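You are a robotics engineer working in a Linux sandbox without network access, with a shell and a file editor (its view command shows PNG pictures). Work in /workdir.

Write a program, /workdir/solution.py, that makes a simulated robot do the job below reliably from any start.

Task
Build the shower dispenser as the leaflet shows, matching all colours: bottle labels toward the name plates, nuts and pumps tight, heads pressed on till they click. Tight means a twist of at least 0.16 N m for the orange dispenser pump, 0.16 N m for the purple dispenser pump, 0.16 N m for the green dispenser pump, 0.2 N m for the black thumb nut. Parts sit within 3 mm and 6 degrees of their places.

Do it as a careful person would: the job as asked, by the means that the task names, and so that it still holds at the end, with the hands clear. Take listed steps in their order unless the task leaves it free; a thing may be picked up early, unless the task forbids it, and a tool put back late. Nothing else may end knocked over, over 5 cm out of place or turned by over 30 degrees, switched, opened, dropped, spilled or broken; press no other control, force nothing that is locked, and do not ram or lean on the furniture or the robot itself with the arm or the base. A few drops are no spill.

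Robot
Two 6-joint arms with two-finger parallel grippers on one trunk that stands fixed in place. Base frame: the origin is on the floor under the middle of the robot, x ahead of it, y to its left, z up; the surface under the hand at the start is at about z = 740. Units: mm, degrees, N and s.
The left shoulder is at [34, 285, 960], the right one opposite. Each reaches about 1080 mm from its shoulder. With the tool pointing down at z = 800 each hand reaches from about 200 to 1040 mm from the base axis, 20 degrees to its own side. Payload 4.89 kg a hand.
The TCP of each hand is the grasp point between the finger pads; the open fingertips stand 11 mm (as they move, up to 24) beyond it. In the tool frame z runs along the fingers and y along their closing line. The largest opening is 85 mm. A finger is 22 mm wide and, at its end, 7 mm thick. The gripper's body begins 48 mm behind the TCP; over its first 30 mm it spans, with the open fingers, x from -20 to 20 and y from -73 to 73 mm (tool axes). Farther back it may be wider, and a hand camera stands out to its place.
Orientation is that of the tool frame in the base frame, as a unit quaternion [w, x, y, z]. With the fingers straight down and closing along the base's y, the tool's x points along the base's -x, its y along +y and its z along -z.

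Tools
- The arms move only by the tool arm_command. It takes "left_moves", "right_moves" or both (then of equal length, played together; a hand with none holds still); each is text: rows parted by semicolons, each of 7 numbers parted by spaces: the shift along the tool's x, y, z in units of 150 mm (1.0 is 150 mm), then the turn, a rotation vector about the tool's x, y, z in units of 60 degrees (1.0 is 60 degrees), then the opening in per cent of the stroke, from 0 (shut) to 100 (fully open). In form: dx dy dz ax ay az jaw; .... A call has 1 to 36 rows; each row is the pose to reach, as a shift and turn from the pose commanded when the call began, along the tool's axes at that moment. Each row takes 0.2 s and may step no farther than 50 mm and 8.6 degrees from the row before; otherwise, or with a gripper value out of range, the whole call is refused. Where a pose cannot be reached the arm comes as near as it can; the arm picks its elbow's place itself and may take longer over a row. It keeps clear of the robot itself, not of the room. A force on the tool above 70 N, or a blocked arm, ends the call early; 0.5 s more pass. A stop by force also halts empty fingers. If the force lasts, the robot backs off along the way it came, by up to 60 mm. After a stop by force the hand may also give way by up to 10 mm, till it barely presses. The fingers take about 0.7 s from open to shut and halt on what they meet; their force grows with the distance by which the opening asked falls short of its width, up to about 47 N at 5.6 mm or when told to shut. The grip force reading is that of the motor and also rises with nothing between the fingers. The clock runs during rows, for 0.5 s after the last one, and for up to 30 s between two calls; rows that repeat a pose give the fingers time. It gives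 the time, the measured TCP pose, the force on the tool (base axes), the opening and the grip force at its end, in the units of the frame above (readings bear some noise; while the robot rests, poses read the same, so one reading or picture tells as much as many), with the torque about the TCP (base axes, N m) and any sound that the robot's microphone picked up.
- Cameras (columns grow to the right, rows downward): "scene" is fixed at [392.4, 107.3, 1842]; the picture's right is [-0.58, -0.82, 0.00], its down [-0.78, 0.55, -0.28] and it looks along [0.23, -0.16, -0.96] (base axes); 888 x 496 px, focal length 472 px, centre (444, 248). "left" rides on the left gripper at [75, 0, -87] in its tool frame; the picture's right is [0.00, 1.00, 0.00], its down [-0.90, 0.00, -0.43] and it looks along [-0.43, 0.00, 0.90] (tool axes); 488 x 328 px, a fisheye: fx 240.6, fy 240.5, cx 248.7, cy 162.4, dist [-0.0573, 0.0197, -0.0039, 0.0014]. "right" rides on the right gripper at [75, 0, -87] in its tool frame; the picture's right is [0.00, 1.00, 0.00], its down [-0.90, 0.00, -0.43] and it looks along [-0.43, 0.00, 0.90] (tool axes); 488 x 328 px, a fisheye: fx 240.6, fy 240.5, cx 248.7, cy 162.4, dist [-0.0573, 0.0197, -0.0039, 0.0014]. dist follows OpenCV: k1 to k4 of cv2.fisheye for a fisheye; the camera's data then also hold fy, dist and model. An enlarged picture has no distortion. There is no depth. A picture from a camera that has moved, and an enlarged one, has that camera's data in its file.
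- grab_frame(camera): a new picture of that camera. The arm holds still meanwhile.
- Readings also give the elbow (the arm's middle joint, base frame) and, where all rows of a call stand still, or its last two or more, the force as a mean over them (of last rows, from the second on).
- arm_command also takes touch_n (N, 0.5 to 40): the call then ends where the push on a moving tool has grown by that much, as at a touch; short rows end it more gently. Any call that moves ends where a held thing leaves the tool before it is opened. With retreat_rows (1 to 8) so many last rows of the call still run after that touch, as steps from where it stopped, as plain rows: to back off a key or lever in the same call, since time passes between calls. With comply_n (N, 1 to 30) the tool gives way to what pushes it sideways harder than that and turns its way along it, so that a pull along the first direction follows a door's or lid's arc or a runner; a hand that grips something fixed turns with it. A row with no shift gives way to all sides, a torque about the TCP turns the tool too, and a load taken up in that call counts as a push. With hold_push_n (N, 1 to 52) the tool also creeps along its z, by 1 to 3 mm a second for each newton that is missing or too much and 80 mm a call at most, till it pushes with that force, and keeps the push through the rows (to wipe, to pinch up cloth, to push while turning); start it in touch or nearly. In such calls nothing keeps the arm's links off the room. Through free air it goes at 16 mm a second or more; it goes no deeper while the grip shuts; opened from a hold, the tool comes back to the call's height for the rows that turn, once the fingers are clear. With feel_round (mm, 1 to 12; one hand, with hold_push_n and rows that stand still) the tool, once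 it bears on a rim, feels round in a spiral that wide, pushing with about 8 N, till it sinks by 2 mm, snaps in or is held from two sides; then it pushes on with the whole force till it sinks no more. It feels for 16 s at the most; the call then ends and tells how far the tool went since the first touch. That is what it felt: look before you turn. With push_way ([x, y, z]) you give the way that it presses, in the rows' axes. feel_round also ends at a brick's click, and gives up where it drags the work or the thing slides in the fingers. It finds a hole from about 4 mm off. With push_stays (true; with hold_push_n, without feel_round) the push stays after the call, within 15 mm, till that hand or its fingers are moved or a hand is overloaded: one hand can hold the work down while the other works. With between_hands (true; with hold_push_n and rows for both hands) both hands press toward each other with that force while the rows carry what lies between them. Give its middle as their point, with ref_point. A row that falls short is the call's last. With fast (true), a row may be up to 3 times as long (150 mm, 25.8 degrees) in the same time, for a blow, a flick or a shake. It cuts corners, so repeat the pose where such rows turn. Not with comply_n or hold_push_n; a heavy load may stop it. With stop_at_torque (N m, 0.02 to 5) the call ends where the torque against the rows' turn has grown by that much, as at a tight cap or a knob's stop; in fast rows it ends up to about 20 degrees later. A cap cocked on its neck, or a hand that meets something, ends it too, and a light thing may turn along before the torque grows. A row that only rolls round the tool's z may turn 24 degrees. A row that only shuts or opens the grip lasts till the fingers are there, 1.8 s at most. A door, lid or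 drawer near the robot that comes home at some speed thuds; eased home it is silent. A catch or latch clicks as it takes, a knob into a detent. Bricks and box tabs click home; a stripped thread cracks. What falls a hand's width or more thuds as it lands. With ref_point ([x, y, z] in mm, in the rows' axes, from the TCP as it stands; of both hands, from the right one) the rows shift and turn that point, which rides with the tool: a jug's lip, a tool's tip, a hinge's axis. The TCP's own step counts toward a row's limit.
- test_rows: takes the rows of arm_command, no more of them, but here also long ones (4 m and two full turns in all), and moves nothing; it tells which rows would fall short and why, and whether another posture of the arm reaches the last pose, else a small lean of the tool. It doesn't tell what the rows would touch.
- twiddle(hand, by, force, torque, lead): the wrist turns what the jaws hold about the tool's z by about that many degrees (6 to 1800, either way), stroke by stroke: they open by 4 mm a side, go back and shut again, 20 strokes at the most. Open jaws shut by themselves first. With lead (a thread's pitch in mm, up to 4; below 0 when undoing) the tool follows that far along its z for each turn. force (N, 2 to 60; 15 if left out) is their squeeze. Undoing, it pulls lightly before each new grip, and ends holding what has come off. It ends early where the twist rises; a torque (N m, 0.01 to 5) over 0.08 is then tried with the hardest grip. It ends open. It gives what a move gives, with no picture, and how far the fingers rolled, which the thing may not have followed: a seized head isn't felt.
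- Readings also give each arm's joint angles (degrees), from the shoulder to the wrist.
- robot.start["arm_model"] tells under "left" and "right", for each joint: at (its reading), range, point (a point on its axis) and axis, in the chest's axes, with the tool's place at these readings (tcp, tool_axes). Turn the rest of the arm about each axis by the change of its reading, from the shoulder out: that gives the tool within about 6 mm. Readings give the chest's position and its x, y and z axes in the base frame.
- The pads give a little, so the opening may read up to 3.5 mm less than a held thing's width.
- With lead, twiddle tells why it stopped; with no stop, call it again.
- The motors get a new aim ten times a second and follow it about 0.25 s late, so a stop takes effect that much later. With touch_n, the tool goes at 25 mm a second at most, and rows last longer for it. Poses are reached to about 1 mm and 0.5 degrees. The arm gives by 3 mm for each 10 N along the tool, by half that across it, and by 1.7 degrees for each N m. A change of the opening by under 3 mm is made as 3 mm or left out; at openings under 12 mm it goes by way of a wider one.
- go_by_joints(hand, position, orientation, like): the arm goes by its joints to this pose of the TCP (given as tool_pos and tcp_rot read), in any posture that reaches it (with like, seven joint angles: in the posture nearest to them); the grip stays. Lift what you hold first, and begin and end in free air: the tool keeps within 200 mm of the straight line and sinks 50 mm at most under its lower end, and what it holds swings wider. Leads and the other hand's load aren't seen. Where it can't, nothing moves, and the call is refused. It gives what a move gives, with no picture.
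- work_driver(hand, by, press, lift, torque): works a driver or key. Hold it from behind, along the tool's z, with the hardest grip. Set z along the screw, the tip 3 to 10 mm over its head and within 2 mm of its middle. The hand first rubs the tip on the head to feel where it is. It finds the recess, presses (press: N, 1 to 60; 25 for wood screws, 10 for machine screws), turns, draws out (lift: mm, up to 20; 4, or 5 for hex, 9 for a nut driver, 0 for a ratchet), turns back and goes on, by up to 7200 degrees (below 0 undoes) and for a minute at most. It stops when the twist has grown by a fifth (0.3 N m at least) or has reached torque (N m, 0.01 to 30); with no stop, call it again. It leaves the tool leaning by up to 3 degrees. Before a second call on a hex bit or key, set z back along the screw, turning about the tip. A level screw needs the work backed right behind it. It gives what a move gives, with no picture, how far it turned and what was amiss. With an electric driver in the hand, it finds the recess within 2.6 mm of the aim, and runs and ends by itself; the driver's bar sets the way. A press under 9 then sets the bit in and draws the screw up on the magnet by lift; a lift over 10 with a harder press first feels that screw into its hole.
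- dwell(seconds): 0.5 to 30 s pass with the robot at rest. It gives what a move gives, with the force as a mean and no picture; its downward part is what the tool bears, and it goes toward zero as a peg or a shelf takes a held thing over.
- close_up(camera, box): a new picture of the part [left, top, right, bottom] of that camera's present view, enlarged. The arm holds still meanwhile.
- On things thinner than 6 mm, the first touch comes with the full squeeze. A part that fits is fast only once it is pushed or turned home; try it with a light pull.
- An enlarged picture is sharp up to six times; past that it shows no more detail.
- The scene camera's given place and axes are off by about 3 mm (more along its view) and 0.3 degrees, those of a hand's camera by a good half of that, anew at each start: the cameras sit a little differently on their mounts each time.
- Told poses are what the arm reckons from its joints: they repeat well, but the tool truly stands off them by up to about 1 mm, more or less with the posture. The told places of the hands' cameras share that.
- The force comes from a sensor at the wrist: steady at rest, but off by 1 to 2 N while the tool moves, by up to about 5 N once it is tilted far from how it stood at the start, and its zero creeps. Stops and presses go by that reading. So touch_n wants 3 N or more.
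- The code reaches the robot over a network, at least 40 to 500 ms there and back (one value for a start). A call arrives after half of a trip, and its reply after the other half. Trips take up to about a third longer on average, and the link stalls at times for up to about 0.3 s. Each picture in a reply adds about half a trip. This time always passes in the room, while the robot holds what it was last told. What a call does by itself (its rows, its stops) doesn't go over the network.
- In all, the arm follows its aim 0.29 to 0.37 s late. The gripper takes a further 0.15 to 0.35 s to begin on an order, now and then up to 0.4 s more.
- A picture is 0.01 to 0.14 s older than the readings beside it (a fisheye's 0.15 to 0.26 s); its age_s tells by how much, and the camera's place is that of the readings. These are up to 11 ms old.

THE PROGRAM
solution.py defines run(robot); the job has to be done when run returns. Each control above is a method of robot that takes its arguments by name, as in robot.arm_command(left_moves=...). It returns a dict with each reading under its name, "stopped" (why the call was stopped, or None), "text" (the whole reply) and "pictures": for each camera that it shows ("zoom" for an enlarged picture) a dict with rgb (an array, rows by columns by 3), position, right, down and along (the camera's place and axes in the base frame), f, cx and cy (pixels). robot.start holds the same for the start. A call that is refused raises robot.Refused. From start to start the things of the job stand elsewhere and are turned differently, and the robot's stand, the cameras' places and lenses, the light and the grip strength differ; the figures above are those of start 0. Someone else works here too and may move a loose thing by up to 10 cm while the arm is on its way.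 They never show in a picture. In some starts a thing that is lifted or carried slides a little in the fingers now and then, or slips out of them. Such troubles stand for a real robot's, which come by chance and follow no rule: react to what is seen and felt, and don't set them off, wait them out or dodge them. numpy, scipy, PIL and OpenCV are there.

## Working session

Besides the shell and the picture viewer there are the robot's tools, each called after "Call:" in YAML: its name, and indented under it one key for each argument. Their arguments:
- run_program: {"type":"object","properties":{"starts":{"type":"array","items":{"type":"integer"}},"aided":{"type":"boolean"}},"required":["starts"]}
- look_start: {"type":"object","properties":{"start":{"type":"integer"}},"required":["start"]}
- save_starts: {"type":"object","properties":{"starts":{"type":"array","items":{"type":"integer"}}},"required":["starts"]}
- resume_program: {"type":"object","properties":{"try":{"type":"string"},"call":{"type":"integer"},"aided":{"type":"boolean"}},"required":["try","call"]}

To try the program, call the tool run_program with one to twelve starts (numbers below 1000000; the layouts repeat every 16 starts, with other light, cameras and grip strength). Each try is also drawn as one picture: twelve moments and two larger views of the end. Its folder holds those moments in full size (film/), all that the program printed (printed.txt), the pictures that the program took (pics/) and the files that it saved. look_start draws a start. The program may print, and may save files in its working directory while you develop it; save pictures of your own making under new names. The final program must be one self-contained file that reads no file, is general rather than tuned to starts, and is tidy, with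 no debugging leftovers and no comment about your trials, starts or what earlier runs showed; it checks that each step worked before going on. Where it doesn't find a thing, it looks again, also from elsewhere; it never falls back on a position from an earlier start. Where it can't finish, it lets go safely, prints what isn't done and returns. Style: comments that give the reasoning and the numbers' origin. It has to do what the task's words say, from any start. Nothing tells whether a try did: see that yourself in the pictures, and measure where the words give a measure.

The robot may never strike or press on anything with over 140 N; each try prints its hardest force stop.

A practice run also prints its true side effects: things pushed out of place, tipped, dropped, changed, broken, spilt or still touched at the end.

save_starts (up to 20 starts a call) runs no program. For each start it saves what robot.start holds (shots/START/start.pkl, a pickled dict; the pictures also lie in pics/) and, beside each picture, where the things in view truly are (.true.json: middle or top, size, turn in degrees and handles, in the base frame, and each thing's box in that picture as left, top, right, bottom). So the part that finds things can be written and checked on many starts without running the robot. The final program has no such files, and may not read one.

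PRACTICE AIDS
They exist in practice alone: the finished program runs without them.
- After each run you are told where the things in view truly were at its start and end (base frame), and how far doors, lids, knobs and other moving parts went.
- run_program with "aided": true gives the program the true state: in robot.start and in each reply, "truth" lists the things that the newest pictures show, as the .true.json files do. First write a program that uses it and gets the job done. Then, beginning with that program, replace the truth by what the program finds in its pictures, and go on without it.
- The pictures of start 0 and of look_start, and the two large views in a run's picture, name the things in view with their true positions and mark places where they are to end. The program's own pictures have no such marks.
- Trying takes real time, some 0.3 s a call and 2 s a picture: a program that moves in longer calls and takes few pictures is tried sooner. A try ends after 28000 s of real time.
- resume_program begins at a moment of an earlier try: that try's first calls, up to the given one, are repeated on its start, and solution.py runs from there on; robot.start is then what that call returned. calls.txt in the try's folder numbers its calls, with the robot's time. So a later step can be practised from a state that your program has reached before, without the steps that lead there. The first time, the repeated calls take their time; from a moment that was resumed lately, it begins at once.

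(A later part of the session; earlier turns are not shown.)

```bash
cd /workdir/dev; cat src/20_arm.py src/30_view.py
```

```text
# ---------------------------------------------------------------------------------------------
# Arms
# ---------------------------------------------------------------------------------------------

class Arm:
    """One arm: its kinematics, and moves given as poses in the base frame."""

    # Link lengths, read off arm_model: upper arm, forearm, sideways offset of the wrist,
    # wrist link, and from the wrist's crossing point to the TCP.
    UPPER, FORE, OFFSET, WRIST, HAND = 425.0, 392.0, 134.0, 100.0, 242.0
    ROLL_LIMIT = 168.0  # the last joint stops at 175

    def __init__(self, robot, side):
        self.robot, self.side = robot, side
        self.sign = 1 if side == "left" else -1
        model = robot.start["arm_model"][side]
        self.shoulder = vec(*robot.start["chest position"]) + model["point"][0]
        self.ranges = np.array(model["range"], float)
        self.lens = robot.start["pictures"][side]
        self.camera = Camera()
        self.heard = ""
        self.read(robot.start)
        self.jaw = min(self.width, FULL_OPEN)

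    def read(self, reply):
        w, x, y, z = reply[self.side + "_tcp_rot"]
        self.T = pose(reply[self.side + "_tool_pos"], Rotation.from_quat([x, y, z, w]).as_matrix())
        self.width = reply[self.side + "_gripper_width"]
        self.force = vec(*reply[self.side + "_ft_force"])
        self.torque = vec(*reply[self.side + "_ft_torque"])
        self.stopped, self.text = reply["stopped"], reply["text"]
        self.heard += "".join(line for line in self.text.split("\n") if line.startswith("heard"))

    def solve(self, T, spare=1.0):
        """Inverse kinematics, elbow up. Gives the roll and points along the links, or None.

        Plans keep the full spare from the arm's limits, so that corrections find room.
        """
        z = T[:3, 2]
        crossing = T[:3, 3] - self.HAND * z
        reach = crossing - self.shoulder
        if norm(reach[:2]) < 2 * self.OFFSET:
            return None
        bearing = np.radians(heading(reach)) + self.sign * np.arcsin(self.OFFSET / norm(reach[:2]))
        ahead = vec(np.cos(bearing), np.sin(bearing), 0)
        left = vec(-ahead[1], ahead[0], 0)
        if abs(z @ left) > 0.95 - 0.05 * spare:  # the wrist's singularity
            return None
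        link = unit(np.cross(z, left))
        wrist = crossing - self.WRIST * link + self.sign * self.OFFSET * left
        span = wrist - self.shoulder
        cosine = (span @ span - self.UPPER ** 2 - self.FORE ** 2) / (2 * self.UPPER * self.FORE)
        if abs(cosine) > 1 - 0.05 * spare:  # nearly stretched or folded
            return None
        bend = np.arccos(cosine)
        upper = (np.arctan2(span @ ahead, span[2])
                 - np.arctan2(self.FORE * np.sin(bend), self.UPPER + self.FORE * cosine))
        pitch = np.degrees(upper + bend - np.arctan2(link @ ahead, link[2])) + 90
        for joint, angle in ((1, np.degrees(upper)), (3, np.degrees(bend)), (4, pitch)):
            if not self.ranges[joint, 0] + 5 * spare < angle < self.ranges[joint, 1] - 5 * spare:
                return None
        roll = np.degrees(np.arctan2(T[:3, 1] @ link, -T[:3, 0] @ link))
        elbow = self.shoulder + self.UPPER * (np.sin(upper) * ahead + np.cos(upper) * Z)
        corner = crossing - self.WRIST * link
        balls = [crossing + 70 * z, crossing, crossing - 25 * z, corner, corner - 25 * link,
                 *np.linspace(wrist, elbow, 5)]
        return -roll, np.array(balls)

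    def reaches(self, T):
        solution = self.solve(T)
        return solution is not None and abs(solution[0]) < self.ROLL_LIMIT

    def line(self, start, end, step, angle):
        """Poses along a straight line, or None. The hand turns the way that its last joint allows."""
        (yaw0, lean0), (yaw1, lean1) = yaw_and_lean(start), yaw_and_lean(end)
        shift, short = end[:3, 3] - start[:3, 3], wrap(yaw1 - yaw0)
        for spin in (short, short - np.copysign(360, short)):
            count = int(max(norm(shift) / step, (abs(spin) + norm(lean1 - lean0)) / angle)) + 1
            poses = [tool_down(start[:3, 3] + f * shift, yaw0 + f * spin, lean0 + f * (lean1 - lean0))
                     for f in np.arange(count + 1) / count]
            solutions = [self.solve(T, spare=0.5) for T in poses]
            if all(solutions):
                rolls = np.unwrap([s[0] for s in solutions], period=360)
                if np.abs(rolls[1:]).max() < max(self.ROLL_LIMIT + 4, abs(rolls[0]) + 1):
                    return poses[1:]
        return None

    def call(self, control, **arguments):
        try:
            self.read(getattr(self.robot, control)(**arguments))
        except self.robot.Refused as refusal:
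            raise Trouble(f"{control} was refused: {refusal}")

    def play(self, rows, **options):
        """Plays rows of (pose, opening). True if they all ran."""
        while rows:
            back, lines = inverse(self.T), []
            for T, jaw in rows[:36]:
                step = back @ T
                rotvec = turn_of(step[:3, :3])
                if norm(rotvec) > 170:  # a rotation vector flips at half a turn
                    break
                numbers = [*step[:3, 3] / 150, *rotvec / 60, 100 * jaw / FULL_OPEN]
                lines.append(" ".join(f"{n:.5f}" for n in numbers))
                self.jaw = jaw
            self.call("arm_command", **{self.side + "_moves": ";".join(lines)}, **options)
            if self.stopped:
                return False
            rows = rows[len(lines):]
        return True

    def move(self, *goals, step=42.0, opening=None, **options):
        """Goes through the goals in straight lines. True if nothing stopped it.

        The arm follows about 0.35 s late, so two rows of rest at each goal keep it from
        cutting the corner. A new opening is taken up after the first goal.
        """
        rows, here, jaw = [], self.T, self.jaw
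        for goal in goals:
            line = self.line(here, goal, step, 7.5)
            if line is None:
                raise Trouble(f"the {self.side} arm cannot go that way")
            if goal is goals[-1] or not np.allclose(here, goal):
                rows += [(T, jaw) for T in line + [goal] * 2]
            here, jaw = goal, jaw if opening is None else opening
        return self.play(rows, **options)

    def go(self, *goals, **options):
        """A move through free air, which has to arrive."""
        if not self.move(*goals, **options):
            raise Trouble(f"the {self.side} arm was stopped: {self.stopped}")
        off = inverse(goals[-1]) @ self.T
        if norm(off[:3, 3]) > 5 or norm(turn_of(off[:3, :3])) > 3:
            raise Trouble(f"the {self.side} arm did not arrive")

    def set_jaw(self, opening):
        """A row that only works the grip lasts till the fingers are there."""
        self.play([(self.T, min(opening, FULL_OPEN))] * 2)

    def look(self, points):
        """An enlarged picture of these points by the hand's camera."""
        picture = self.robot.close_up(camera=self.side, box=zoom_box(self, points))["pictures"]["zoom"]
        return View(picture, self.camera, [Thing(Shape(finger_blocks(self.width) + HAND_BODY[:1]), self.T)])


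# ---------------------------------------------------------------------------------------------
# Pictures
# ---------------------------------------------------------------------------------------------

COLOURS = ("orange", "purple", "green")


def ramp(values, low, high):
    return np.clip((values - low) / (high - low), 0, 1)


def disc(size):
    size = 2 * int(max(size, 1) / 2) + 1
    return cv2.getStructuringElement(cv2.MORPH_ELLIPSE, (size, size))


def sample(image, uv):
    uv = uv.astype(np.float32)
    return cv2.remap(image, uv[..., 0], uv[..., 1], cv2.INTER_LINEAR, borderMode=cv2.BORDER_REPLICATE)


class Camera:
    """What is learnt about a camera: how it really sits, and how it renders the board's colour."""

    def __init__(self):
        self.error = np.eye(4)
        self.tint = vec(-0.11, -0.03)  # log(R/G) and log(B/G) of the board in white light


class View:
    """A picture without distortion, with its camera's pose."""

    def __init__(self, picture, camera, hand=()):
        self.camera, self.hand = camera, hand
        self.rgb = picture["rgb"].astype(np.float32)
        self.smooth = cv2.GaussianBlur(self.rgb, (0, 0), 0.8)
        self.size = vec(*self.rgb.shape[1::-1])
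        self.f, self.centre = picture["f"], vec(picture["cx"], picture["cy"])
        self.told = pose(picture["position"], np.array([picture[k] for k in ("right", "down", "along")]).T)
        logs = np.log(cv2.GaussianBlur(self.rgb, (0, 0), 1.3) + 8)
        self.chroma = logs[..., [0, 2]] - logs[..., [1]]
        self.light = logs.mean(2)
        self.paints, self.tones = {}, {}
        self.depth = np.full(self.light.shape, np.inf, np.float32)

    def behind(self, things):
        """This view with the hand and these things standing in it, where they may hide others."""
        view, cells = copy.copy(self), self.pixels(4)
        rays = self.ray(cells).reshape(-1, 3)
        depth = np.full(len(rays), np.inf)
        for thing in [*things, *self.hand]:
            uv = self.project(thing.points)
            if (uv.max(0) > 0).all() and (uv.min(0) < self.size).all():
                depth = np.minimum(depth, thing.entry(self.eye, rays))
        depth = cv2.erode(np.minimum(depth, 1e6).reshape(cells.shape[:2]).astype(np.float32), disc(3))
        view.depth = cv2.resize(depth, self.light.shape[::-1], interpolation=cv2.INTER_NEAREST)
        return view

    @property
    def T(self):
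        return self.told @ self.camera.error

    @property
    def eye(self):
        return self.T[:3, 3]

    def project(self, points):
        local = apply(inverse(self.T), points)
        return self.centre + self.f * local[..., :2] / np.maximum(local[..., 2:], 5.0)

    def scale(self, points):
        """Pixels to the millimetre at these points."""
        return self.f / np.maximum(self.distance(points), 5.0)

    def distance(self, points):
        return (points - self.eye) @ self.T[:3, 2]

    def pixels(self, cell=1):
        """The middles of the picture's pixels, or of square cells of them."""
        return np.stack(np.meshgrid(*(np.arange((cell - 1) / 2, n, cell) for n in self.size)), -1)

    def ray(self, uv):
        """Rays through pixels, each reaching 1 mm along the camera's axis."""
        return (uv - self.centre) / self.f @ self.T[:3, :2].T + self.T[:3, 2]

    def on_level(self, uv, z):
        ray = self.ray(uv)
        return self.eye + ray * (z - self.eye[2]) / np.minimum(ray[..., 2:], -0.01)

    def holds(self, uv, margin=3):
        return np.all((uv > margin) & (uv < self.size - 1 - margin), axis=-1)

    def shows(self, points):
        """Which points are in the picture, and not behind anything."""
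        uv = self.project(points)
        seen = self.holds(uv)
        u, v = uv[seen].round().astype(int).T
        seen[seen] = self.distance(points[seen]) < self.depth[v, u] + 4
        return seen

    def hidden(self, point):
        """A mask of what stands nearer than a point."""
        return self.depth < self.distance(point) - 4

    def tone(self, blur):
        """The blurred logarithm of the picture: differences in it don't depend on the light."""
        if blur not in self.tones:
            self.tones[blur] = cv2.GaussianBlur(np.log(self.rgb + 20), (0, 0), blur)
        return self.tones[blur]

    def draw(self, things, grow=0):
        """A mask of what the things cover."""
        mask = np.zeros(self.light.shape, np.uint8)
        for thing in things:
            for block in thing.shape.blocks:
                uv = np.clip(self.project(apply(thing.T, block.points)), -2e4, 2e4)
                cv2.fillConvexPoly(mask, cv2.convexHull((uv * 8).astype(np.int32)), 1, shift=3)
        return (cv2.dilate(mask, disc(2 * grow)) if grow else mask) > 0

    def paint(self, colour, scale):
        """How much each pixel looks like a part of this colour, from 0 to 1.

        Shadows and lamps move a colour along the warm axis only; across it lie green and purple.
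        Against the board's tint, warm is 0.3 for the table, 0.55 for wood and 0.8 and more for
        orange; magenta is -0.04 for the board and 0.07 for the table and a nut.
        """
        if colour not in self.paints:
            red, blue = np.moveaxis(self.chroma - self.camera.tint.astype(np.float32), 2, 0)
            warm, magenta = red - blue, red + 0.65 * blue
            lit = ramp(self.light, 2.7, 3.0)  # the colour of near black is noise
            if colour == "green":
                paint = ramp(-magenta, 0.12, 0.24) * ramp(-red, -0.1, 0.0) * lit
            elif colour == "purple":
                paint = ramp(magenta, 0.14, 0.28) * ramp(blue, 0.0, 0.12) * lit
            elif colour == "orange":
                paint = ramp(warm, 0.45, 0.72) * ramp(red, 0.12, 0.22) * lit
            else:
                # Darker than what lies around it, and neither board-green nor table-warm.
                span = 2 * int(20 * scale) + 1
                around = cv2.morphologyEx(self.light, cv2.MORPH_CLOSE, np.ones((span, span), np.uint8))
                dark = around - self.light
                grey = (ramp(magenta, -0.01, 0.03) * ramp(-magenta, -0.24, -0.16)
                        * ramp(0.1 * dark - warm, -0.26, -0.16))
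                paint = np.maximum(grey * ramp(dark, 0.06, 0.2),
                                   ramp(dark, 0.75, 1.0) * ramp(-warm, -0.45, -0.3) * ramp(-abs(magenta), -0.25, -0.15))
            self.paints[colour] = paint.astype(np.float32)
        return self.paints[colour]

    def blobs(self, colour, scale, ignore):
        """Patches of a colour: (middle in pixels, area in square mm, mask) for each."""
        mask = ((self.paint(colour, scale) > 0.5) & ~ignore).astype(np.uint8)
        mask = cv2.morphologyEx(mask, cv2.MORPH_CLOSE, disc(2 * scale))
        mask = cv2.morphologyEx(mask, cv2.MORPH_OPEN, disc(5 * scale))
        count, labels, stats, middles = cv2.connectedComponentsWithStats(mask)
        return [(middles[i], stats[i, cv2.CC_STAT_AREA] / scale ** 2, labels == i) for i in range(1, count)]


def zoom_box(arm, points):
    """The part of a hand camera's fisheye picture that holds these points."""
    local = apply(inverse(arm.T @ CAMERA), points)
    lens = arm.lens
    K = np.array([[lens["f"], 0, lens["cx"]], [0, lens["fy"], lens["cy"]], [0, 0, 1]])
    uv = cv2.fisheye.distortPoints((local[:, :2] / np.maximum(local[:, 2:], 1))[None], K,
                                   np.asarray(lens["dist"], float))[0]
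    size = vec(*lens["rgb"].shape[1::-1]) - 1
    middle = np.clip((uv.min(0) + uv.max(0)) / 2, 30, size - 30)
    half = np.maximum(np.ptp(uv, axis=0) / 2, 30)
    return [int(n) for n in (*np.maximum(middle - half, 0), *np.minimum(middle + half, size))]


# ---------------------------------------------------------------------------------------------
# Fitting a shape to pictures
# ---------------------------------------------------------------------------------------------

# The ways in which a fit may move a thing: columns of (shift, turn) in the base frame.
FREE = np.eye(6)
ON_TABLE = FREE[:, [0, 1, 5]]
LEVEL = FREE[:, [0, 1, 2, 5]]


def edges(thing, view, count=40):
    """Points on a thing's visible edges: in space, in the picture, their normals there, and
    whether they are on the outline of its coloured part (the normal then points outward)."""
    shape, points, along, hulls = thing.shape, [], [], []
    for block in shape.outlined:
        corners = apply(thing.T, block.points)
        uv = view.project(corners).astype(np.float32)
        loop = cv2.convexHull(uv, returnPoints=False)[:, 0]
        hulls.append(uv[loop])
        loop = np.append(loop, loop[0])
        steps = np.diff(uv[loop], axis=0)
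        way = np.append(0, np.cumsum(np.hypot(*steps.T)))
        at = (np.arange(count) + 0.5) * way[-1] / count
        i = np.searchsorted(way, at) - 1
        share = ((at - way[i]) / (way[i + 1] - way[i]))[:, None]
        points.append(corners[loop[i]] * (1 - share) + corners[loop[i + 1]] * share)
        along.append(steps[i])
    marks = apply(thing.T, shape.marks)
    points = np.vstack(points + [marks.mean(1)])
    along = np.vstack(along + [view.project(marks[:, 1]) - view.project(marks[:, 0])])
    normals = along[:, ::-1] * (1, -1) / np.maximum(np.hypot(*along.T), 1e-9)[:, None]
    uv = view.project(points)
    outer = np.arange(len(uv)) < count * (min(1, len(hulls)) if shape is PUMP else len(hulls))
    for hull in hulls:
        side = np.roll(hull, -1, axis=0) - hull
        offset = (uv + normals)[:, None] - hull
        outer &= (offset[..., 0] * side[:, 1] - offset[..., 1] * side[:, 0]).max(1) > 0
    seen = view.shows(points) & (thing.entry(view.eye, points - view.eye) > 1)
    return points[seen], uv[seen], normals[seen], outer[seen]


def edge_profiles(thing, view, width, rough):
    """How strong an edge lies at each offset (mm) across each of the thing's edge points.

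    rough goes by the colour mask alone, which draws a poor first guess in from farther away.
    """
    points, uv, normals, outer = edges(thing, view)
    if rough:
        points, uv, normals, outer = points[outer], uv[outer], normals[outer], outer[outer]
    if len(points) < 4:
        return None
    scale = float(view.scale(points).mean())
    pitch = max(0.7, width * scale / 14)
    steps = pitch * np.arange(-int(width * scale / pitch) - 2, int(width * scale / pitch) + 3)
    lines = uv[:, None] + steps[:, None] * normals[:, None]
    if thing.colour:
        paint = view.paint(thing.colour, scale)
        gap = max(pitch, 2.0) * normals[:, None]
        falls = (sample(paint, lines - gap) - sample(paint, lines + gap))[:, 1:-1]
    if rough:
        strength = np.maximum(falls, 0)
    else:
        beside = normals[:, None, ::-1] * (1.5, -1.5)
        tones = sum(sample(view.smooth, lines + k * beside) for k in (-1, 0, 1)) / 3
        slope = np.linalg.norm(tones[:, 2:] - tones[:, :-2], axis=2) / (2 * min(pitch, 1.5))
        slope /= tones.mean((1, 2))[:, None] + 20
        strength = slope / (slope + 0.06)  # a change of 6 % a pixel counts half
        if thing.colour:
            strength[outer] *= 0.55 + 0.45 * falls[outer]
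    return points, uv, normals, strength, steps[1:-1] / scale


def edge_equations(thing, view, width, rough):
    """For each edge found: its point, the way that moves it across, its offset and its weight."""
    profiles = edge_profiles(thing, view, width, rough)
    if profiles is None:
        return np.zeros((0, 3)), np.zeros((0, 3)), np.zeros(0), np.zeros(0)
    points, uv, normals, strength, offsets = profiles
    peaks = (strength[:, 1:-1] >= strength[:, :-2]) & (strength[:, 1:-1] >= strength[:, 2:])
    merit = peaks * strength[:, 1:-1] * np.exp(-(offsets[1:-1] / width) ** 2)
    rows, best = np.arange(len(points)), merit.argmax(1) + 1
    before, peak, after = (strength[rows, best + k] for k in (-1, 0, 1))
    shift = np.clip(0.5 * (before - after) / np.minimum(before - 2 * peak + after, -1e-6), -0.5, 0.5)
    found = offsets[best] + shift * (offsets[1] - offsets[0])
    across = np.c_[normals, -(normals * (uv - view.centre)).sum(1) / view.f] @ view.T[:3, :3].T
    return points, across, found, ramp(peak * (merit.max(1) > 0), 0.12, 0.6)


def moved(T, twist, pivot):
    """T after a small twist (shift, turn in radians) about a pivot."""
    R = turn(np.degrees(twist[3:]))
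    return pose(pivot + R @ (T[:3, 3] - pivot) + twist[:3], R @ T[:3, :3])


def robust_step(rows, found, weights, width, damping):
    """Least squares in which edges far from the others' consensus lose their say."""
    step, say = np.zeros(rows.shape[1]), weights
    for _ in range(4):
        step = np.linalg.solve(rows.T @ (rows * say[:, None]) + np.diag(damping), rows.T @ (say * found))
        say = weights / (1 + ((found - rows @ step) / (0.25 * width)) ** 2)
    return step


def fit(thing, views, ways, widths, rough=False):
    """Moves a thing till its edges lie on those in the views."""
    for width in widths:
        parts = [edge_equations(thing, view, width, rough) for view in views]
        points, across, found, weights = (np.concatenate(column) for column in zip(*parts))
        rows = np.c_[across, np.cross(points - thing.middle, across)] @ ways
        damping = 0.05 * (ways ** 2).T @ vec(1, 1, 1, 200, 200, 200)
        twist = ways @ robust_step(rows, found, weights, width, damping)
        thing = thing.at(moved(thing.T, twist, thing.middle))
    return thing


def support(thing, views):
    """The mean edge strength within half a millimetre of the thing's edges, from 0 to 1."""
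    values = []
    for view in views:
        profiles = edge_profiles(thing, view, 1.0, False)
        if profiles is not None:
            strength, offsets = profiles[3:]
            values.append(strength[:, np.abs(offsets) <= 0.5].max(1))
    return float(np.concatenate(values).mean()) if values else 0.0


def overlap(thing, views, patches):
    """Intersection over union of the thing's outline with its colour patch in each view."""
    both = either = 0
    for view, patch in zip(views, patches):
        drawn = view.draw([thing]) & ~view.hidden(thing.middle)
        both += np.count_nonzero(drawn & patch)
        either += np.count_nonzero(drawn | patch)
    return both / max(either, 1)


def slide(thing, views, reach, step):
    """The shift, within a reach along x, y and z, that puts a thing's edges on the strongest
    edges of the views. Gives the shifted thing and that strength."""
    spans = [step * np.arange(-int(r / step), int(r / step) + 1) for r in reach]
    shifts = np.stack(np.meshgrid(*spans), -1).reshape(-1, 3)
    total, count = np.zeros(len(shifts)), 0
    for view in views:
        points, _, normals, _ = edges(thing, view)
        if len(points) == 0:
            continue
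        blur = max(0.8, 0.4 * step * float(view.scale(thing.middle)))
        uv, tone = view.project(points[None] + shifts[:, None]), view.tone(round(blur))
        slope = np.linalg.norm(sample(tone, uv + blur * normals) - sample(tone, uv - blur * normals), axis=2)
        total += (slope / (slope + 0.15) * view.holds(uv)).sum(1)
        count += len(points)
    return thing.at(shifted(thing.T, shifts[total.argmax()])), total.max() / max(count, 1)


def calibrate(things, views, camera, widths):
    """Fits level things and, with them, the error of the camera that took all the views.

    Seen with the hand turned and leant several ways, a misplaced camera makes a thing seem to
    move; the one error that keeps it still is the camera's.
    """
    for width in widths:
        rows, found, weights = [], [], []
        for (k, thing), view in itertools.product(enumerate(things), views):
            points, across, offsets, weight = edge_equations(thing, view, width, False)
            row = np.zeros((len(points), 7 + 3 * len(things)))
            R = view.T[:3, :3]
            row[:, :6] = -np.c_[across @ R, np.cross(points - view.eye, across) @ R]
            row[:, 6] = across[:, 2]  # all stand on the same board
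            row[:, 7 + 3 * k:10 + 3 * k] = np.c_[across, np.cross(points - thing.middle, across)] @ ON_TABLE
            rows.append(row), found.append(offsets), weights.append(weight)
        damping = vec(0.3, 0.3, 0.3, 3e4, 3e4, 3e4, 0.05, *[0.05, 0.05, 100] * len(things))
        step = robust_step(np.vstack(rows), np.concatenate(found), np.concatenate(weights), width, damping)
        camera.error = camera.error @ pose(step[:3], turn(np.degrees(step[3:6])))
        things = [thing.at(moved(thing.T, ON_TABLE @ step[7 + 3 * k:10 + 3 * k] + FREE[2] * step[6], thing.middle))
                  for k, thing in enumerate(things)]
    return things
```

```bash
cd /workdir/dev; cat src/40_recognise.py src/50_plan.py
```

```text
# ---------------------------------------------------------------------------------------------
# Telling how a part lies
# ---------------------------------------------------------------------------------------------

def attitudes(shape):
    """A spread of the ways in which a part can stand, lean or lie."""
    spins = range(0, 360, 45) if shape is HEAD else (0,)
    if shape is BOTTLE:
        standing = [turn(a * Z) for a in range(0, 90, 15)]
    else:
        standing = [turn(a * Z) @ turn(tilt * Y) for a in spins for tilt in (0, 180)]
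    tilts = {NUT: (20, 40, 60, 90, 135), HEAD: (45, 90)}.get(shape, (90,))
    step = 45 if shape is HEAD else 15
    return standing + [turn(a * Z) @ turn(tilt * Y) @ turn(spin * Z)
                       for a in range(0, 360, step) for tilt in tilts for spin in spins]


def crossing(views, pixels):
    """The point nearest to the rays through these pixels."""
    across = [np.eye(3) - np.outer(ray, ray) for ray in map(unit, map(View.ray, views, pixels))]
    return np.linalg.solve(sum(across), sum(a @ view.eye for a, view in zip(across, views)))


def patch_near(view, colour, point, size):
    """The patch of a colour at a point, with the pieces that a label or a gleam has cut off."""
    scale, uv = float(view.scale(point)), view.project(point)
    blobs = [b for b in view.blobs(colour, scale, view.hidden(point)) if norm(b[0] - uv) < size * scale]
    if not blobs:
        return None
    main = max(blobs, key=lambda b: b[1] / (1 + (norm(b[0] - uv) / (0.5 * size * scale)) ** 2))[2]
    near = cv2.dilate(main.astype(np.uint8), disc(6 * scale)) > 0
    return np.any([mask for _, _, mask in blobs if (mask & near).any()], axis=0)


CLOSING_IN = (3, 3, 2, 2, 1.5, 1.2, 1, 1)  # how far off, in mm, edges are sought in each round


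def recognise(shape, colour, views, near):
    """The pose of a part near a point, from two or more views, or None."""
    patches = [patch_near(view, colour, near, shape.radius + 25) for view in views]
    if any(patch is None for patch in patches):
        return None
    middle = crossing(views, [np.argwhere(p).mean(0)[::-1] for p in patches])
    guesses = [Thing(shape, pose(middle - R @ shape.bulk, R), colour) for R in attitudes(shape)]
    if colour in COLOURS:
        guesses.sort(key=lambda guess: -overlap(guess, views, patches))
        wide = 0.15 * shape.radius + 2
        guesses = [fit(g, views, FREE, wide * vec(1, 1, 0.7, 0.5), rough=True) for g in guesses[:16]]
    else:  # a black part's patch takes in its shadow, so go by the edges alone
        slid = sorted((slide(guess, views, (4.5, 4.5, 9), 1.5) for guess in guesses), key=lambda s: -s[1])
        guesses = [guess for guess, _ in slid[:16]]
    guesses = [fit(guess, views, FREE, CLOSING_IN) for guess in guesses]
    best = max(guesses, key=lambda guess: support(guess, views) + 0.3 * overlap(guess, views, patches))
    return best if support(best, views) > 0.45 and overlap(best, views, patches) > 0.55 else None


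def paint_on(thing, view):
    """How much of the thing's colour shows where it should be; None if that place is hidden."""
    body = Thing(Shape(thing.shape.blocks[:1]), thing.T)
    drawn = view.draw([body])
    seen = drawn & ~view.hidden(thing.middle)
    if not view.holds(view.project(body.points)).all() or seen.sum() <= 0.5 * drawn.sum():
        return None
    return float(view.paint(thing.colour, float(view.scale(thing.middle)))[seen].mean())


def nut_likeness(view, mask, point):
    """Above 0 for a dark patch that could be a nut: solid, and sharp-edged unlike a shadow."""
    scale = float(view.scale(point))
    solid = cv2.morphologyEx(mask.astype(np.uint8), cv2.MORPH_OPEN, disc(10 * scale)) > 0
    if not 150 < solid.sum() / scale ** 2 < 1600:
        return 0.0
    middle = view.on_level(np.argwhere(solid).mean(0)[::-1], point[2])
    lying = [np.eye(3)] + [turn(a * Z) @ turn(80 * Y) for a in range(0, 360, 30)]
    sharpness = max(slide(Thing(NUT, pose(middle - R @ NUT.bulk, R)), [view], (5, 5, 0), 1.0)[1] for R in lying)
    return 100 * (sharpness - 0.0)


def label_signs(bottle, views):
    """For each of a bottle's four sides, the jump in colour at the upper and lower edges of
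    where a label would be (79 and 28 mm up); None for a side that is not in sight."""
    signs = []
    for quarter in range(4):
        side, jumps = bottle.T @ upright((0, 0, 0), 90 * quarter), []
        for view, (on, off) in itertools.product(views, ((75, 84), (33, 22))):
            on, off = (apply(side, [(22, y, z) for y in range(-14, 15, 2)]) for z in (on, off))
            seen = view.shows(on) & view.shows(off)
            if unit(view.eye - on[7]) @ side[:3, 0] > 0.2 and seen.sum() > 7:
                on, off = (sample(view.chroma, view.project(p[seen])[None])[0] for p in (on, off))
                jumps.append(np.median(np.linalg.norm(on - off, axis=1)))
        signs.append(float(np.mean(jumps)) if len(jumps) > 1 else None)
    return signs


def plate_colours(bracket, view):
    """The colours of the name plates, bay by bay."""
    shares = {}
    for y, colour in itertools.product(BAY_Y, COLOURS):
        points = apply(bracket.T, [(-30, y + dy, z) for dy in range(-22, 23, 2) for z in (9, 11, 13, 15, 17)])
        shares[y, colour] = sample(view.paint(colour, 1.0), view.project(points)[None]).mean()
    return max(itertools.permutations(COLOURS), key=lambda order: sum(shares[key] for key in zip(BAY_Y, order)))


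def find_board(view, level):
    """The board's pose from a wide view, or None: an oblong of its size that is less red than
    the table round it, with the bright bar and bracket on it."""
    cell = 5.0
    x, y = np.meshgrid(np.arange(200, 1150, cell), np.arange(-800, 800, cell), indexing="ij")
    uv = view.project(np.stack([x, y, np.full_like(x, level)], -1))
    red, light = sample(view.chroma[..., 0], uv), sample(view.light, uv)
    red = np.clip(red - np.percentile(red, 60), -0.2, 0.0)
    light = np.clip(light - cv2.medianBlur((light * 40).astype(np.uint8), 31) / np.float32(40), 0.0, 0.4)
    offsets = np.stack(np.meshgrid(np.arange(-330, 331, cell), np.arange(-470, 471, cell), indexing="ij"), -1)

    def rise(image, yaw, middle, half):
        beyond = (np.abs(offsets @ turn(yaw * Z)[:2, :2] - middle[:2]) - half).max(2)
        outside, inside = (beyond > 0) & (beyond < 25), (beyond < 0) & (beyond > -25)
        return cv2.filter2D(image, -1, (inside / inside.sum() - outside / outside.sum()).astype(np.float32))

    yaws = range(-16, 17, 2)
    scores = np.array([0.2 * (rise(light, yaw, BAR_AT, (20, 118)) + rise(light, yaw, BRACKET_AT, (30, 118)))
                       - rise(red, yaw, np.zeros(3), BOARD_HALF) for yaw in yaws])
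    k, i, j = np.unravel_index(scores.argmax(), scores.shape)
    if scores.max() < 0.08:
        return None
    return fit(Thing(BOARD, upright((x[i, j], y[i, j], level), yaws[k])), [view], ON_TABLE, (12, 9, 6, 5)).T


def find_leaflet(view, board):
    """The room that the leaflet takes up, behind the board."""
    guesses = [Thing(LEAFLET, board @ upright((260, 0, -BOARD_THICK), yaw) @ pose(R=LEAFLET_LEAN))
               for yaw in range(-20, 21, 4)]
    card = max((slide(guess, [view], (90, 180, 0), 6) for guess in guesses), key=lambda s: s[1])[0]
    return Thing(LEAFLET_ROOM, card.T)


# ---------------------------------------------------------------------------------------------
# Planning grips and ways
# ---------------------------------------------------------------------------------------------

def cheapest(options, *stages, patience=60):
    """Best-first search over (cost, option) pairs.

    Each stage turns an option into further pairs, whose costs add up. Gives the cheapest option
    that passes all stages, or None; the last stage, the slow one, is tried only so often.
    """
    order = itertools.count()
    heap = [(cost, next(order), 0, option) for cost, option in options]
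    heapq.heapify(heap)
    while heap:
        cost, _, level, option = heapq.heappop(heap)
        if level == len(stages):
            return option
        patience -= level == len(stages) - 1
        if patience < 0:
            break
        for extra, refined in stages[level](option):
            heapq.heappush(heap, (cost + extra, next(order), level + 1, refined))
    return None


class Obstacles:
    """The blocks of many things, stacked so that all are tested at once."""

    def __init__(self, things):
        pairs = [(thing.T, block) for thing in things for block in thing.shape.blocks]
        self.R = np.array([T[:3, :3] for T, _ in pairs])
        self.centre = np.array([apply(T, block.centre) for T, block in pairs])
        self.half = np.array([block.half for _, block in pairs])
        self.radius = np.array([block.radius for _, block in pairs])
        self.extent = (np.abs(self.R) @ self.half[..., None])[..., 0]

    def gaps(self, points, horizon=35.0):
        """Each point's distance from the nearest block, up to the horizon."""
        near = np.all((self.centre + self.extent > points.min(0) - horizon)
                      & (self.centre - self.extent < points.max(0) + horizon), axis=1)
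        local = (points - self.centre[near, None]) @ self.R[near]
        return box_distance(local, self.half[near, None], self.radius[near, None]).min(0, initial=horizon)

    def hand_gap(self, T, opening):
        points, padding = hand_skin(round(opening))
        return (self.gaps(apply(T, points)) - padding).min()

    def arm_gap(self, arm, T):
        """The arm's joint housings are about 120 mm across."""
        solution = arm.solve(T, spare=0.5)
        return self.gaps(solution[1], 95.0).min() - 60 if solution else -np.inf


@functools.lru_cache(None)
def hand_skin(opening):
    """Points on the gripper, and how much each is padded for the coarser spacing farther back."""
    fingers = finger_blocks(opening)
    groups = [(skin(fingers[0::3], 6), 0), (skin(fingers[1::3], 8), 1),
              (skin(fingers[2::3], 12), 2), (skin(HAND_BODY, 18), 5)]
    return np.vstack([p for p, _ in groups]), np.concatenate([np.full(len(p), pad) for p, pad in groups])


def route(arm, obstacles, floor, start, end, opening, load=None):
    """A clear way, straight up, across and straight down, as (cost, its three corners) or None.

    load holds points of what the hand carries, in the tool frame. The way across keeps 150 mm
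    over the floor where the arm can: that clears a bottle which someone has put elsewhere.
    """
    body = hand_skin(round(opening))[0] if load is None else np.vstack([hand_skin(round(opening))[0], load])

    def gap(T, loaded):
        carried = obstacles.gaps(apply(T, load)).min() if loaded and load is not None else np.inf
        return min(obstacles.hand_gap(T, opening), obstacles.arm_gap(arm, T), carried)

    def rises(low, high):
        least = min(gap(low, False) - 0.5, 0.5)
        return all(gap(T, False) > least for T in np.linspace(low, high, int((high - low)[2, 3] / 15) + 2))

    best = None
    for level in (150, 170, 200, 240, 290, 130, 110, 85, 60):
        a, b = (shifted(T, max(0, floor + level - apply(T, body)[:, 2].min()) * Z) for T in (start, end))
        across = arm.reaches(b) and arm.solve(a, spare=0.7) and arm.line(a, b, 25, 12)
        if not across:
            continue
        least = min(gap(T, True) for T in [a] + across)
        cost = max(0, 25 - least) + 0.1 * max(0, 150 - level)
        if least > 10 and (best is None or cost < best[0]) and rises(start, a) and rises(end, b):
            best = cost, (a, b, end)
            if least > 25:
                break
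    return best


# Where the pads may bear on each part: the middle of a line along its axis, half of that line's
# length, the width there, the closing direction, how far that may be turned about the axis,
# and a cost. A bottle's flat faces square it to the hand, so they come before its neck.
# A head that lies on its side can only be taken between its back and the tip of its nozzle.
Pinch = collections.namedtuple("Pinch", "point span width across play cost")
PINCHES = {
    BOTTLE: [Pinch(vec(0, 0, 78), 12, 44, X, 0, 0), Pinch(vec(0, 0, 78), 12, 44, Y, 0, 0),
             Pinch(vec(0, 0, 109), 10, 22.5, X, 90, 12)],
    SPACER: [Pinch(vec(0, 0, 84), 10, 15, X, 90, 0)],
    BAR: [Pinch(vec(0, 0, 4), 4, 40, X, 0, 0)],
    NUT: [Pinch(vec(0, 0, 9), 5, 26, X, 90, 0)],
    PUMP: [Pinch(vec(0, 0, 9.5), 7, 33, X, 90, 0)],
    HEAD: [Pinch(vec(0, 0, 9.5), 7, 21, Y, 15, 0), Pinch(vec(7.1, 0, 15), 3, 35.3, X, 18, 25)],
}
# How low the fingertips may be on a part that is fitted, in its own frame. They clear the
# bottles' shoulders under the bar, and the bar under the nuts and pumps, by 3 mm and more.
LOWEST_TIP = {BAR: 0.5, PUMP: 3.5}

# G is the tool's pose in the part's frame, up the part's direction that is to be on top when it
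# is put down, and back how far the tool retreats along its z to get clear of the part.
Grip = collections.namedtuple("Grip", "G width up back")


def closing_directions(thing, pinch):
    """Directions, in the thing's frame, along which the pads may close on a pinch."""
    level = np.cross(thing.T[2, :3], Z) if tilt_of(thing.T) % 180 > 3 else pinch.across
    best = np.clip(wrap(heading(level) - heading(pinch.across), 180), -pinch.play, pinch.play)
    spins = {best, 0} | {a for a in best + np.arange(-165, 180, 15) if -pinch.play <= a <= pinch.play}
    return [(sign * turn(a * Z) @ pinch.across, a) for a in spins for sign in (1, -1)]


def grips(thing, obstacles, leans, to_side=False):
    """(cost, grip) pairs for a thing, with the tool at these angles to its axis.

    For each way to turn the tool, it is shifted till the pads cover most of the pinch while
    the fingertips stay off the table, here and where the thing is put down: upright, or on its
    side if so asked.
    """
    depth, aside = (a.ravel() for a in np.meshgrid((15, 11, 8, 6, 4.5, 3, 1.5, 0), (0, 3, -3, 6, -6, 9, -9)))
    for pinch in PINCHES[thing.shape]:
        along = np.linspace(-pinch.span, pinch.span, 9)
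        corners = np.array([(x, s * (pinch.width / 2 + y), 0) for x in (-11, 11) for y in (0, 14) for s in (1, -1)])
        for (closing, spin), lean in itertools.product(closing_directions(thing, pinch), leans):
            approach = turn(lean * closing) @ -Z
            R = np.array([np.cross(closing, approach), closing, approach]).T
            up = np.cross(closing, Z) * np.sign(-approach @ np.cross(closing, Z)) if to_side else Z
            steepness = np.degrees(np.arccos(np.clip([-approach @ thing.T[2, :3], -approach @ up], -1, 1)))
            if steepness.max() > (91 if thing.shape is BOTTLE else 68):
                continue
            tips = pinch.point + depth[:, None] * approach + aside[:, None] * R[:, 0]
            inside = np.minimum(depth[:, None] - along * approach[2], 11 - abs(along * R[2, 0] - aside[:, None]))
            cover = ramp(inside, 0, 4).mean(1)
            ends = tips[:, None] + corners @ R.T
            here = obstacles.gaps(apply(thing.T, ends).reshape(-1, 3)).reshape(len(tips), -1).min(1)
            sole = (thing.shape.points @ up).min() + 3
            there = 3 + (ends @ up).min(1) - (sole if to_side else LOWEST_TIP.get(thing.shape, sole))
            spare = np.minimum(here, there)
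            cost = (30 * (1 - cover) + 8 * np.maximum(3 - spare, 0) + 0.4 * abs(aside) - 0.1 * depth
                    + np.where((cover < 0.35) | (spare < 1.2), np.inf, 0))
            if np.isfinite(cost.min()):
                G = pose(tips[cost.argmin()] - tip_reach(pinch.width) * approach, R)
                local = apply(inverse(G), thing.shape.points)
                back = min(tip_reach(pinch.width) - local[:, 2].min() + 15, 75)
                skew = 0.2 * abs(spin) if pinch.play < 90 else 0
                yield (cost.min() + pinch.cost + skew + (steepness ** 2).sum() / 150 + 6 * (lean != 0),
                       Grip(G, pinch.width, up, back))


def backed_off(T, by):
    return shifted(T, -by * T[:3, 2])


# goal is the part's pose when it is let go, opening the one with which the fingers go round it.
Plan = collections.namedtuple("Plan", "arm thing grip opening goal")
LET_GO = 9.0  # how much wider than a part the fingers open to leave it


def plan_move(arms, ground, others, floor, options, goals):
    """The best way to move a thing, or None.

    options are (cost, (thing, grip)) pairs; goals gives (cost, pose) pairs for a grip.
    Room to the side is worth a cost; the fingertips are meant to come close to the ground.
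    """
    room, everything, ground = Obstacles(others), Obstacles(ground + others), Obstacles(ground)

    def crowding(arm, T, grip, opening):
        """The cost of gripping or letting go at T; infinite if the hand has no room."""
        ready = backed_off(T, grip.back)
        if not (arm.reaches(T) and arm.reaches(ready)):
            return np.inf
        stances = ((T, grip.width), (T, opening), ((T + ready) / 2, opening), (ready, opening))
        gap = min(room.hand_gap(*stance) for stance in stances)
        if min(gap, ground.hand_gap(T, grip.width), ground.hand_gap(T, opening),
               everything.arm_gap(arm, T), everything.arm_gap(arm, ready)) < 1:
            return np.inf
        return 3 * max(0, 9 - gap) + abs(arm.solve(T)[0]) / 30 + norm(T[:3, 3] - arm.shoulder) / 30

    def take(option):
        thing, grip = option
        T = thing.T @ grip.G
        if Obstacles([thing]).hand_gap(T, grip.width + 6) > 0:
            for arm in arms:
                cost, opening = min((crowding(arm, T, grip, grip.width + spare) + extra, grip.width + spare)
                                    for spare, extra in ((16, 0), (9, 8)))
                if np.isfinite(cost):
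                    yield cost, Plan(arm, thing, grip, opening, None)

    def put(plan):
        for cost, goal in goals(plan.grip):
            cost += crowding(plan.arm, goal @ plan.grip.G, plan.grip, plan.grip.width + LET_GO)
            if np.isfinite(cost):
                yield cost + norm(turn_of(goal[:3, :3] @ plan.thing.T[:3, :3].T)) / 40, plan._replace(goal=goal)

    def carry(plan):
        arm, thing, grip, opening, goal = plan
        load = apply(inverse(grip.G), thing.shape.skin)
        way = route(arm, everything, floor, thing.T @ grip.G, goal @ grip.G, grip.width, load)
        ready = backed_off(thing.T @ grip.G, grip.back)
        if way and route(arm, everything, floor, ready, ready, opening):
            yield way[0], plan

    return cheapest(options, take, put, carry, patience=150)
```

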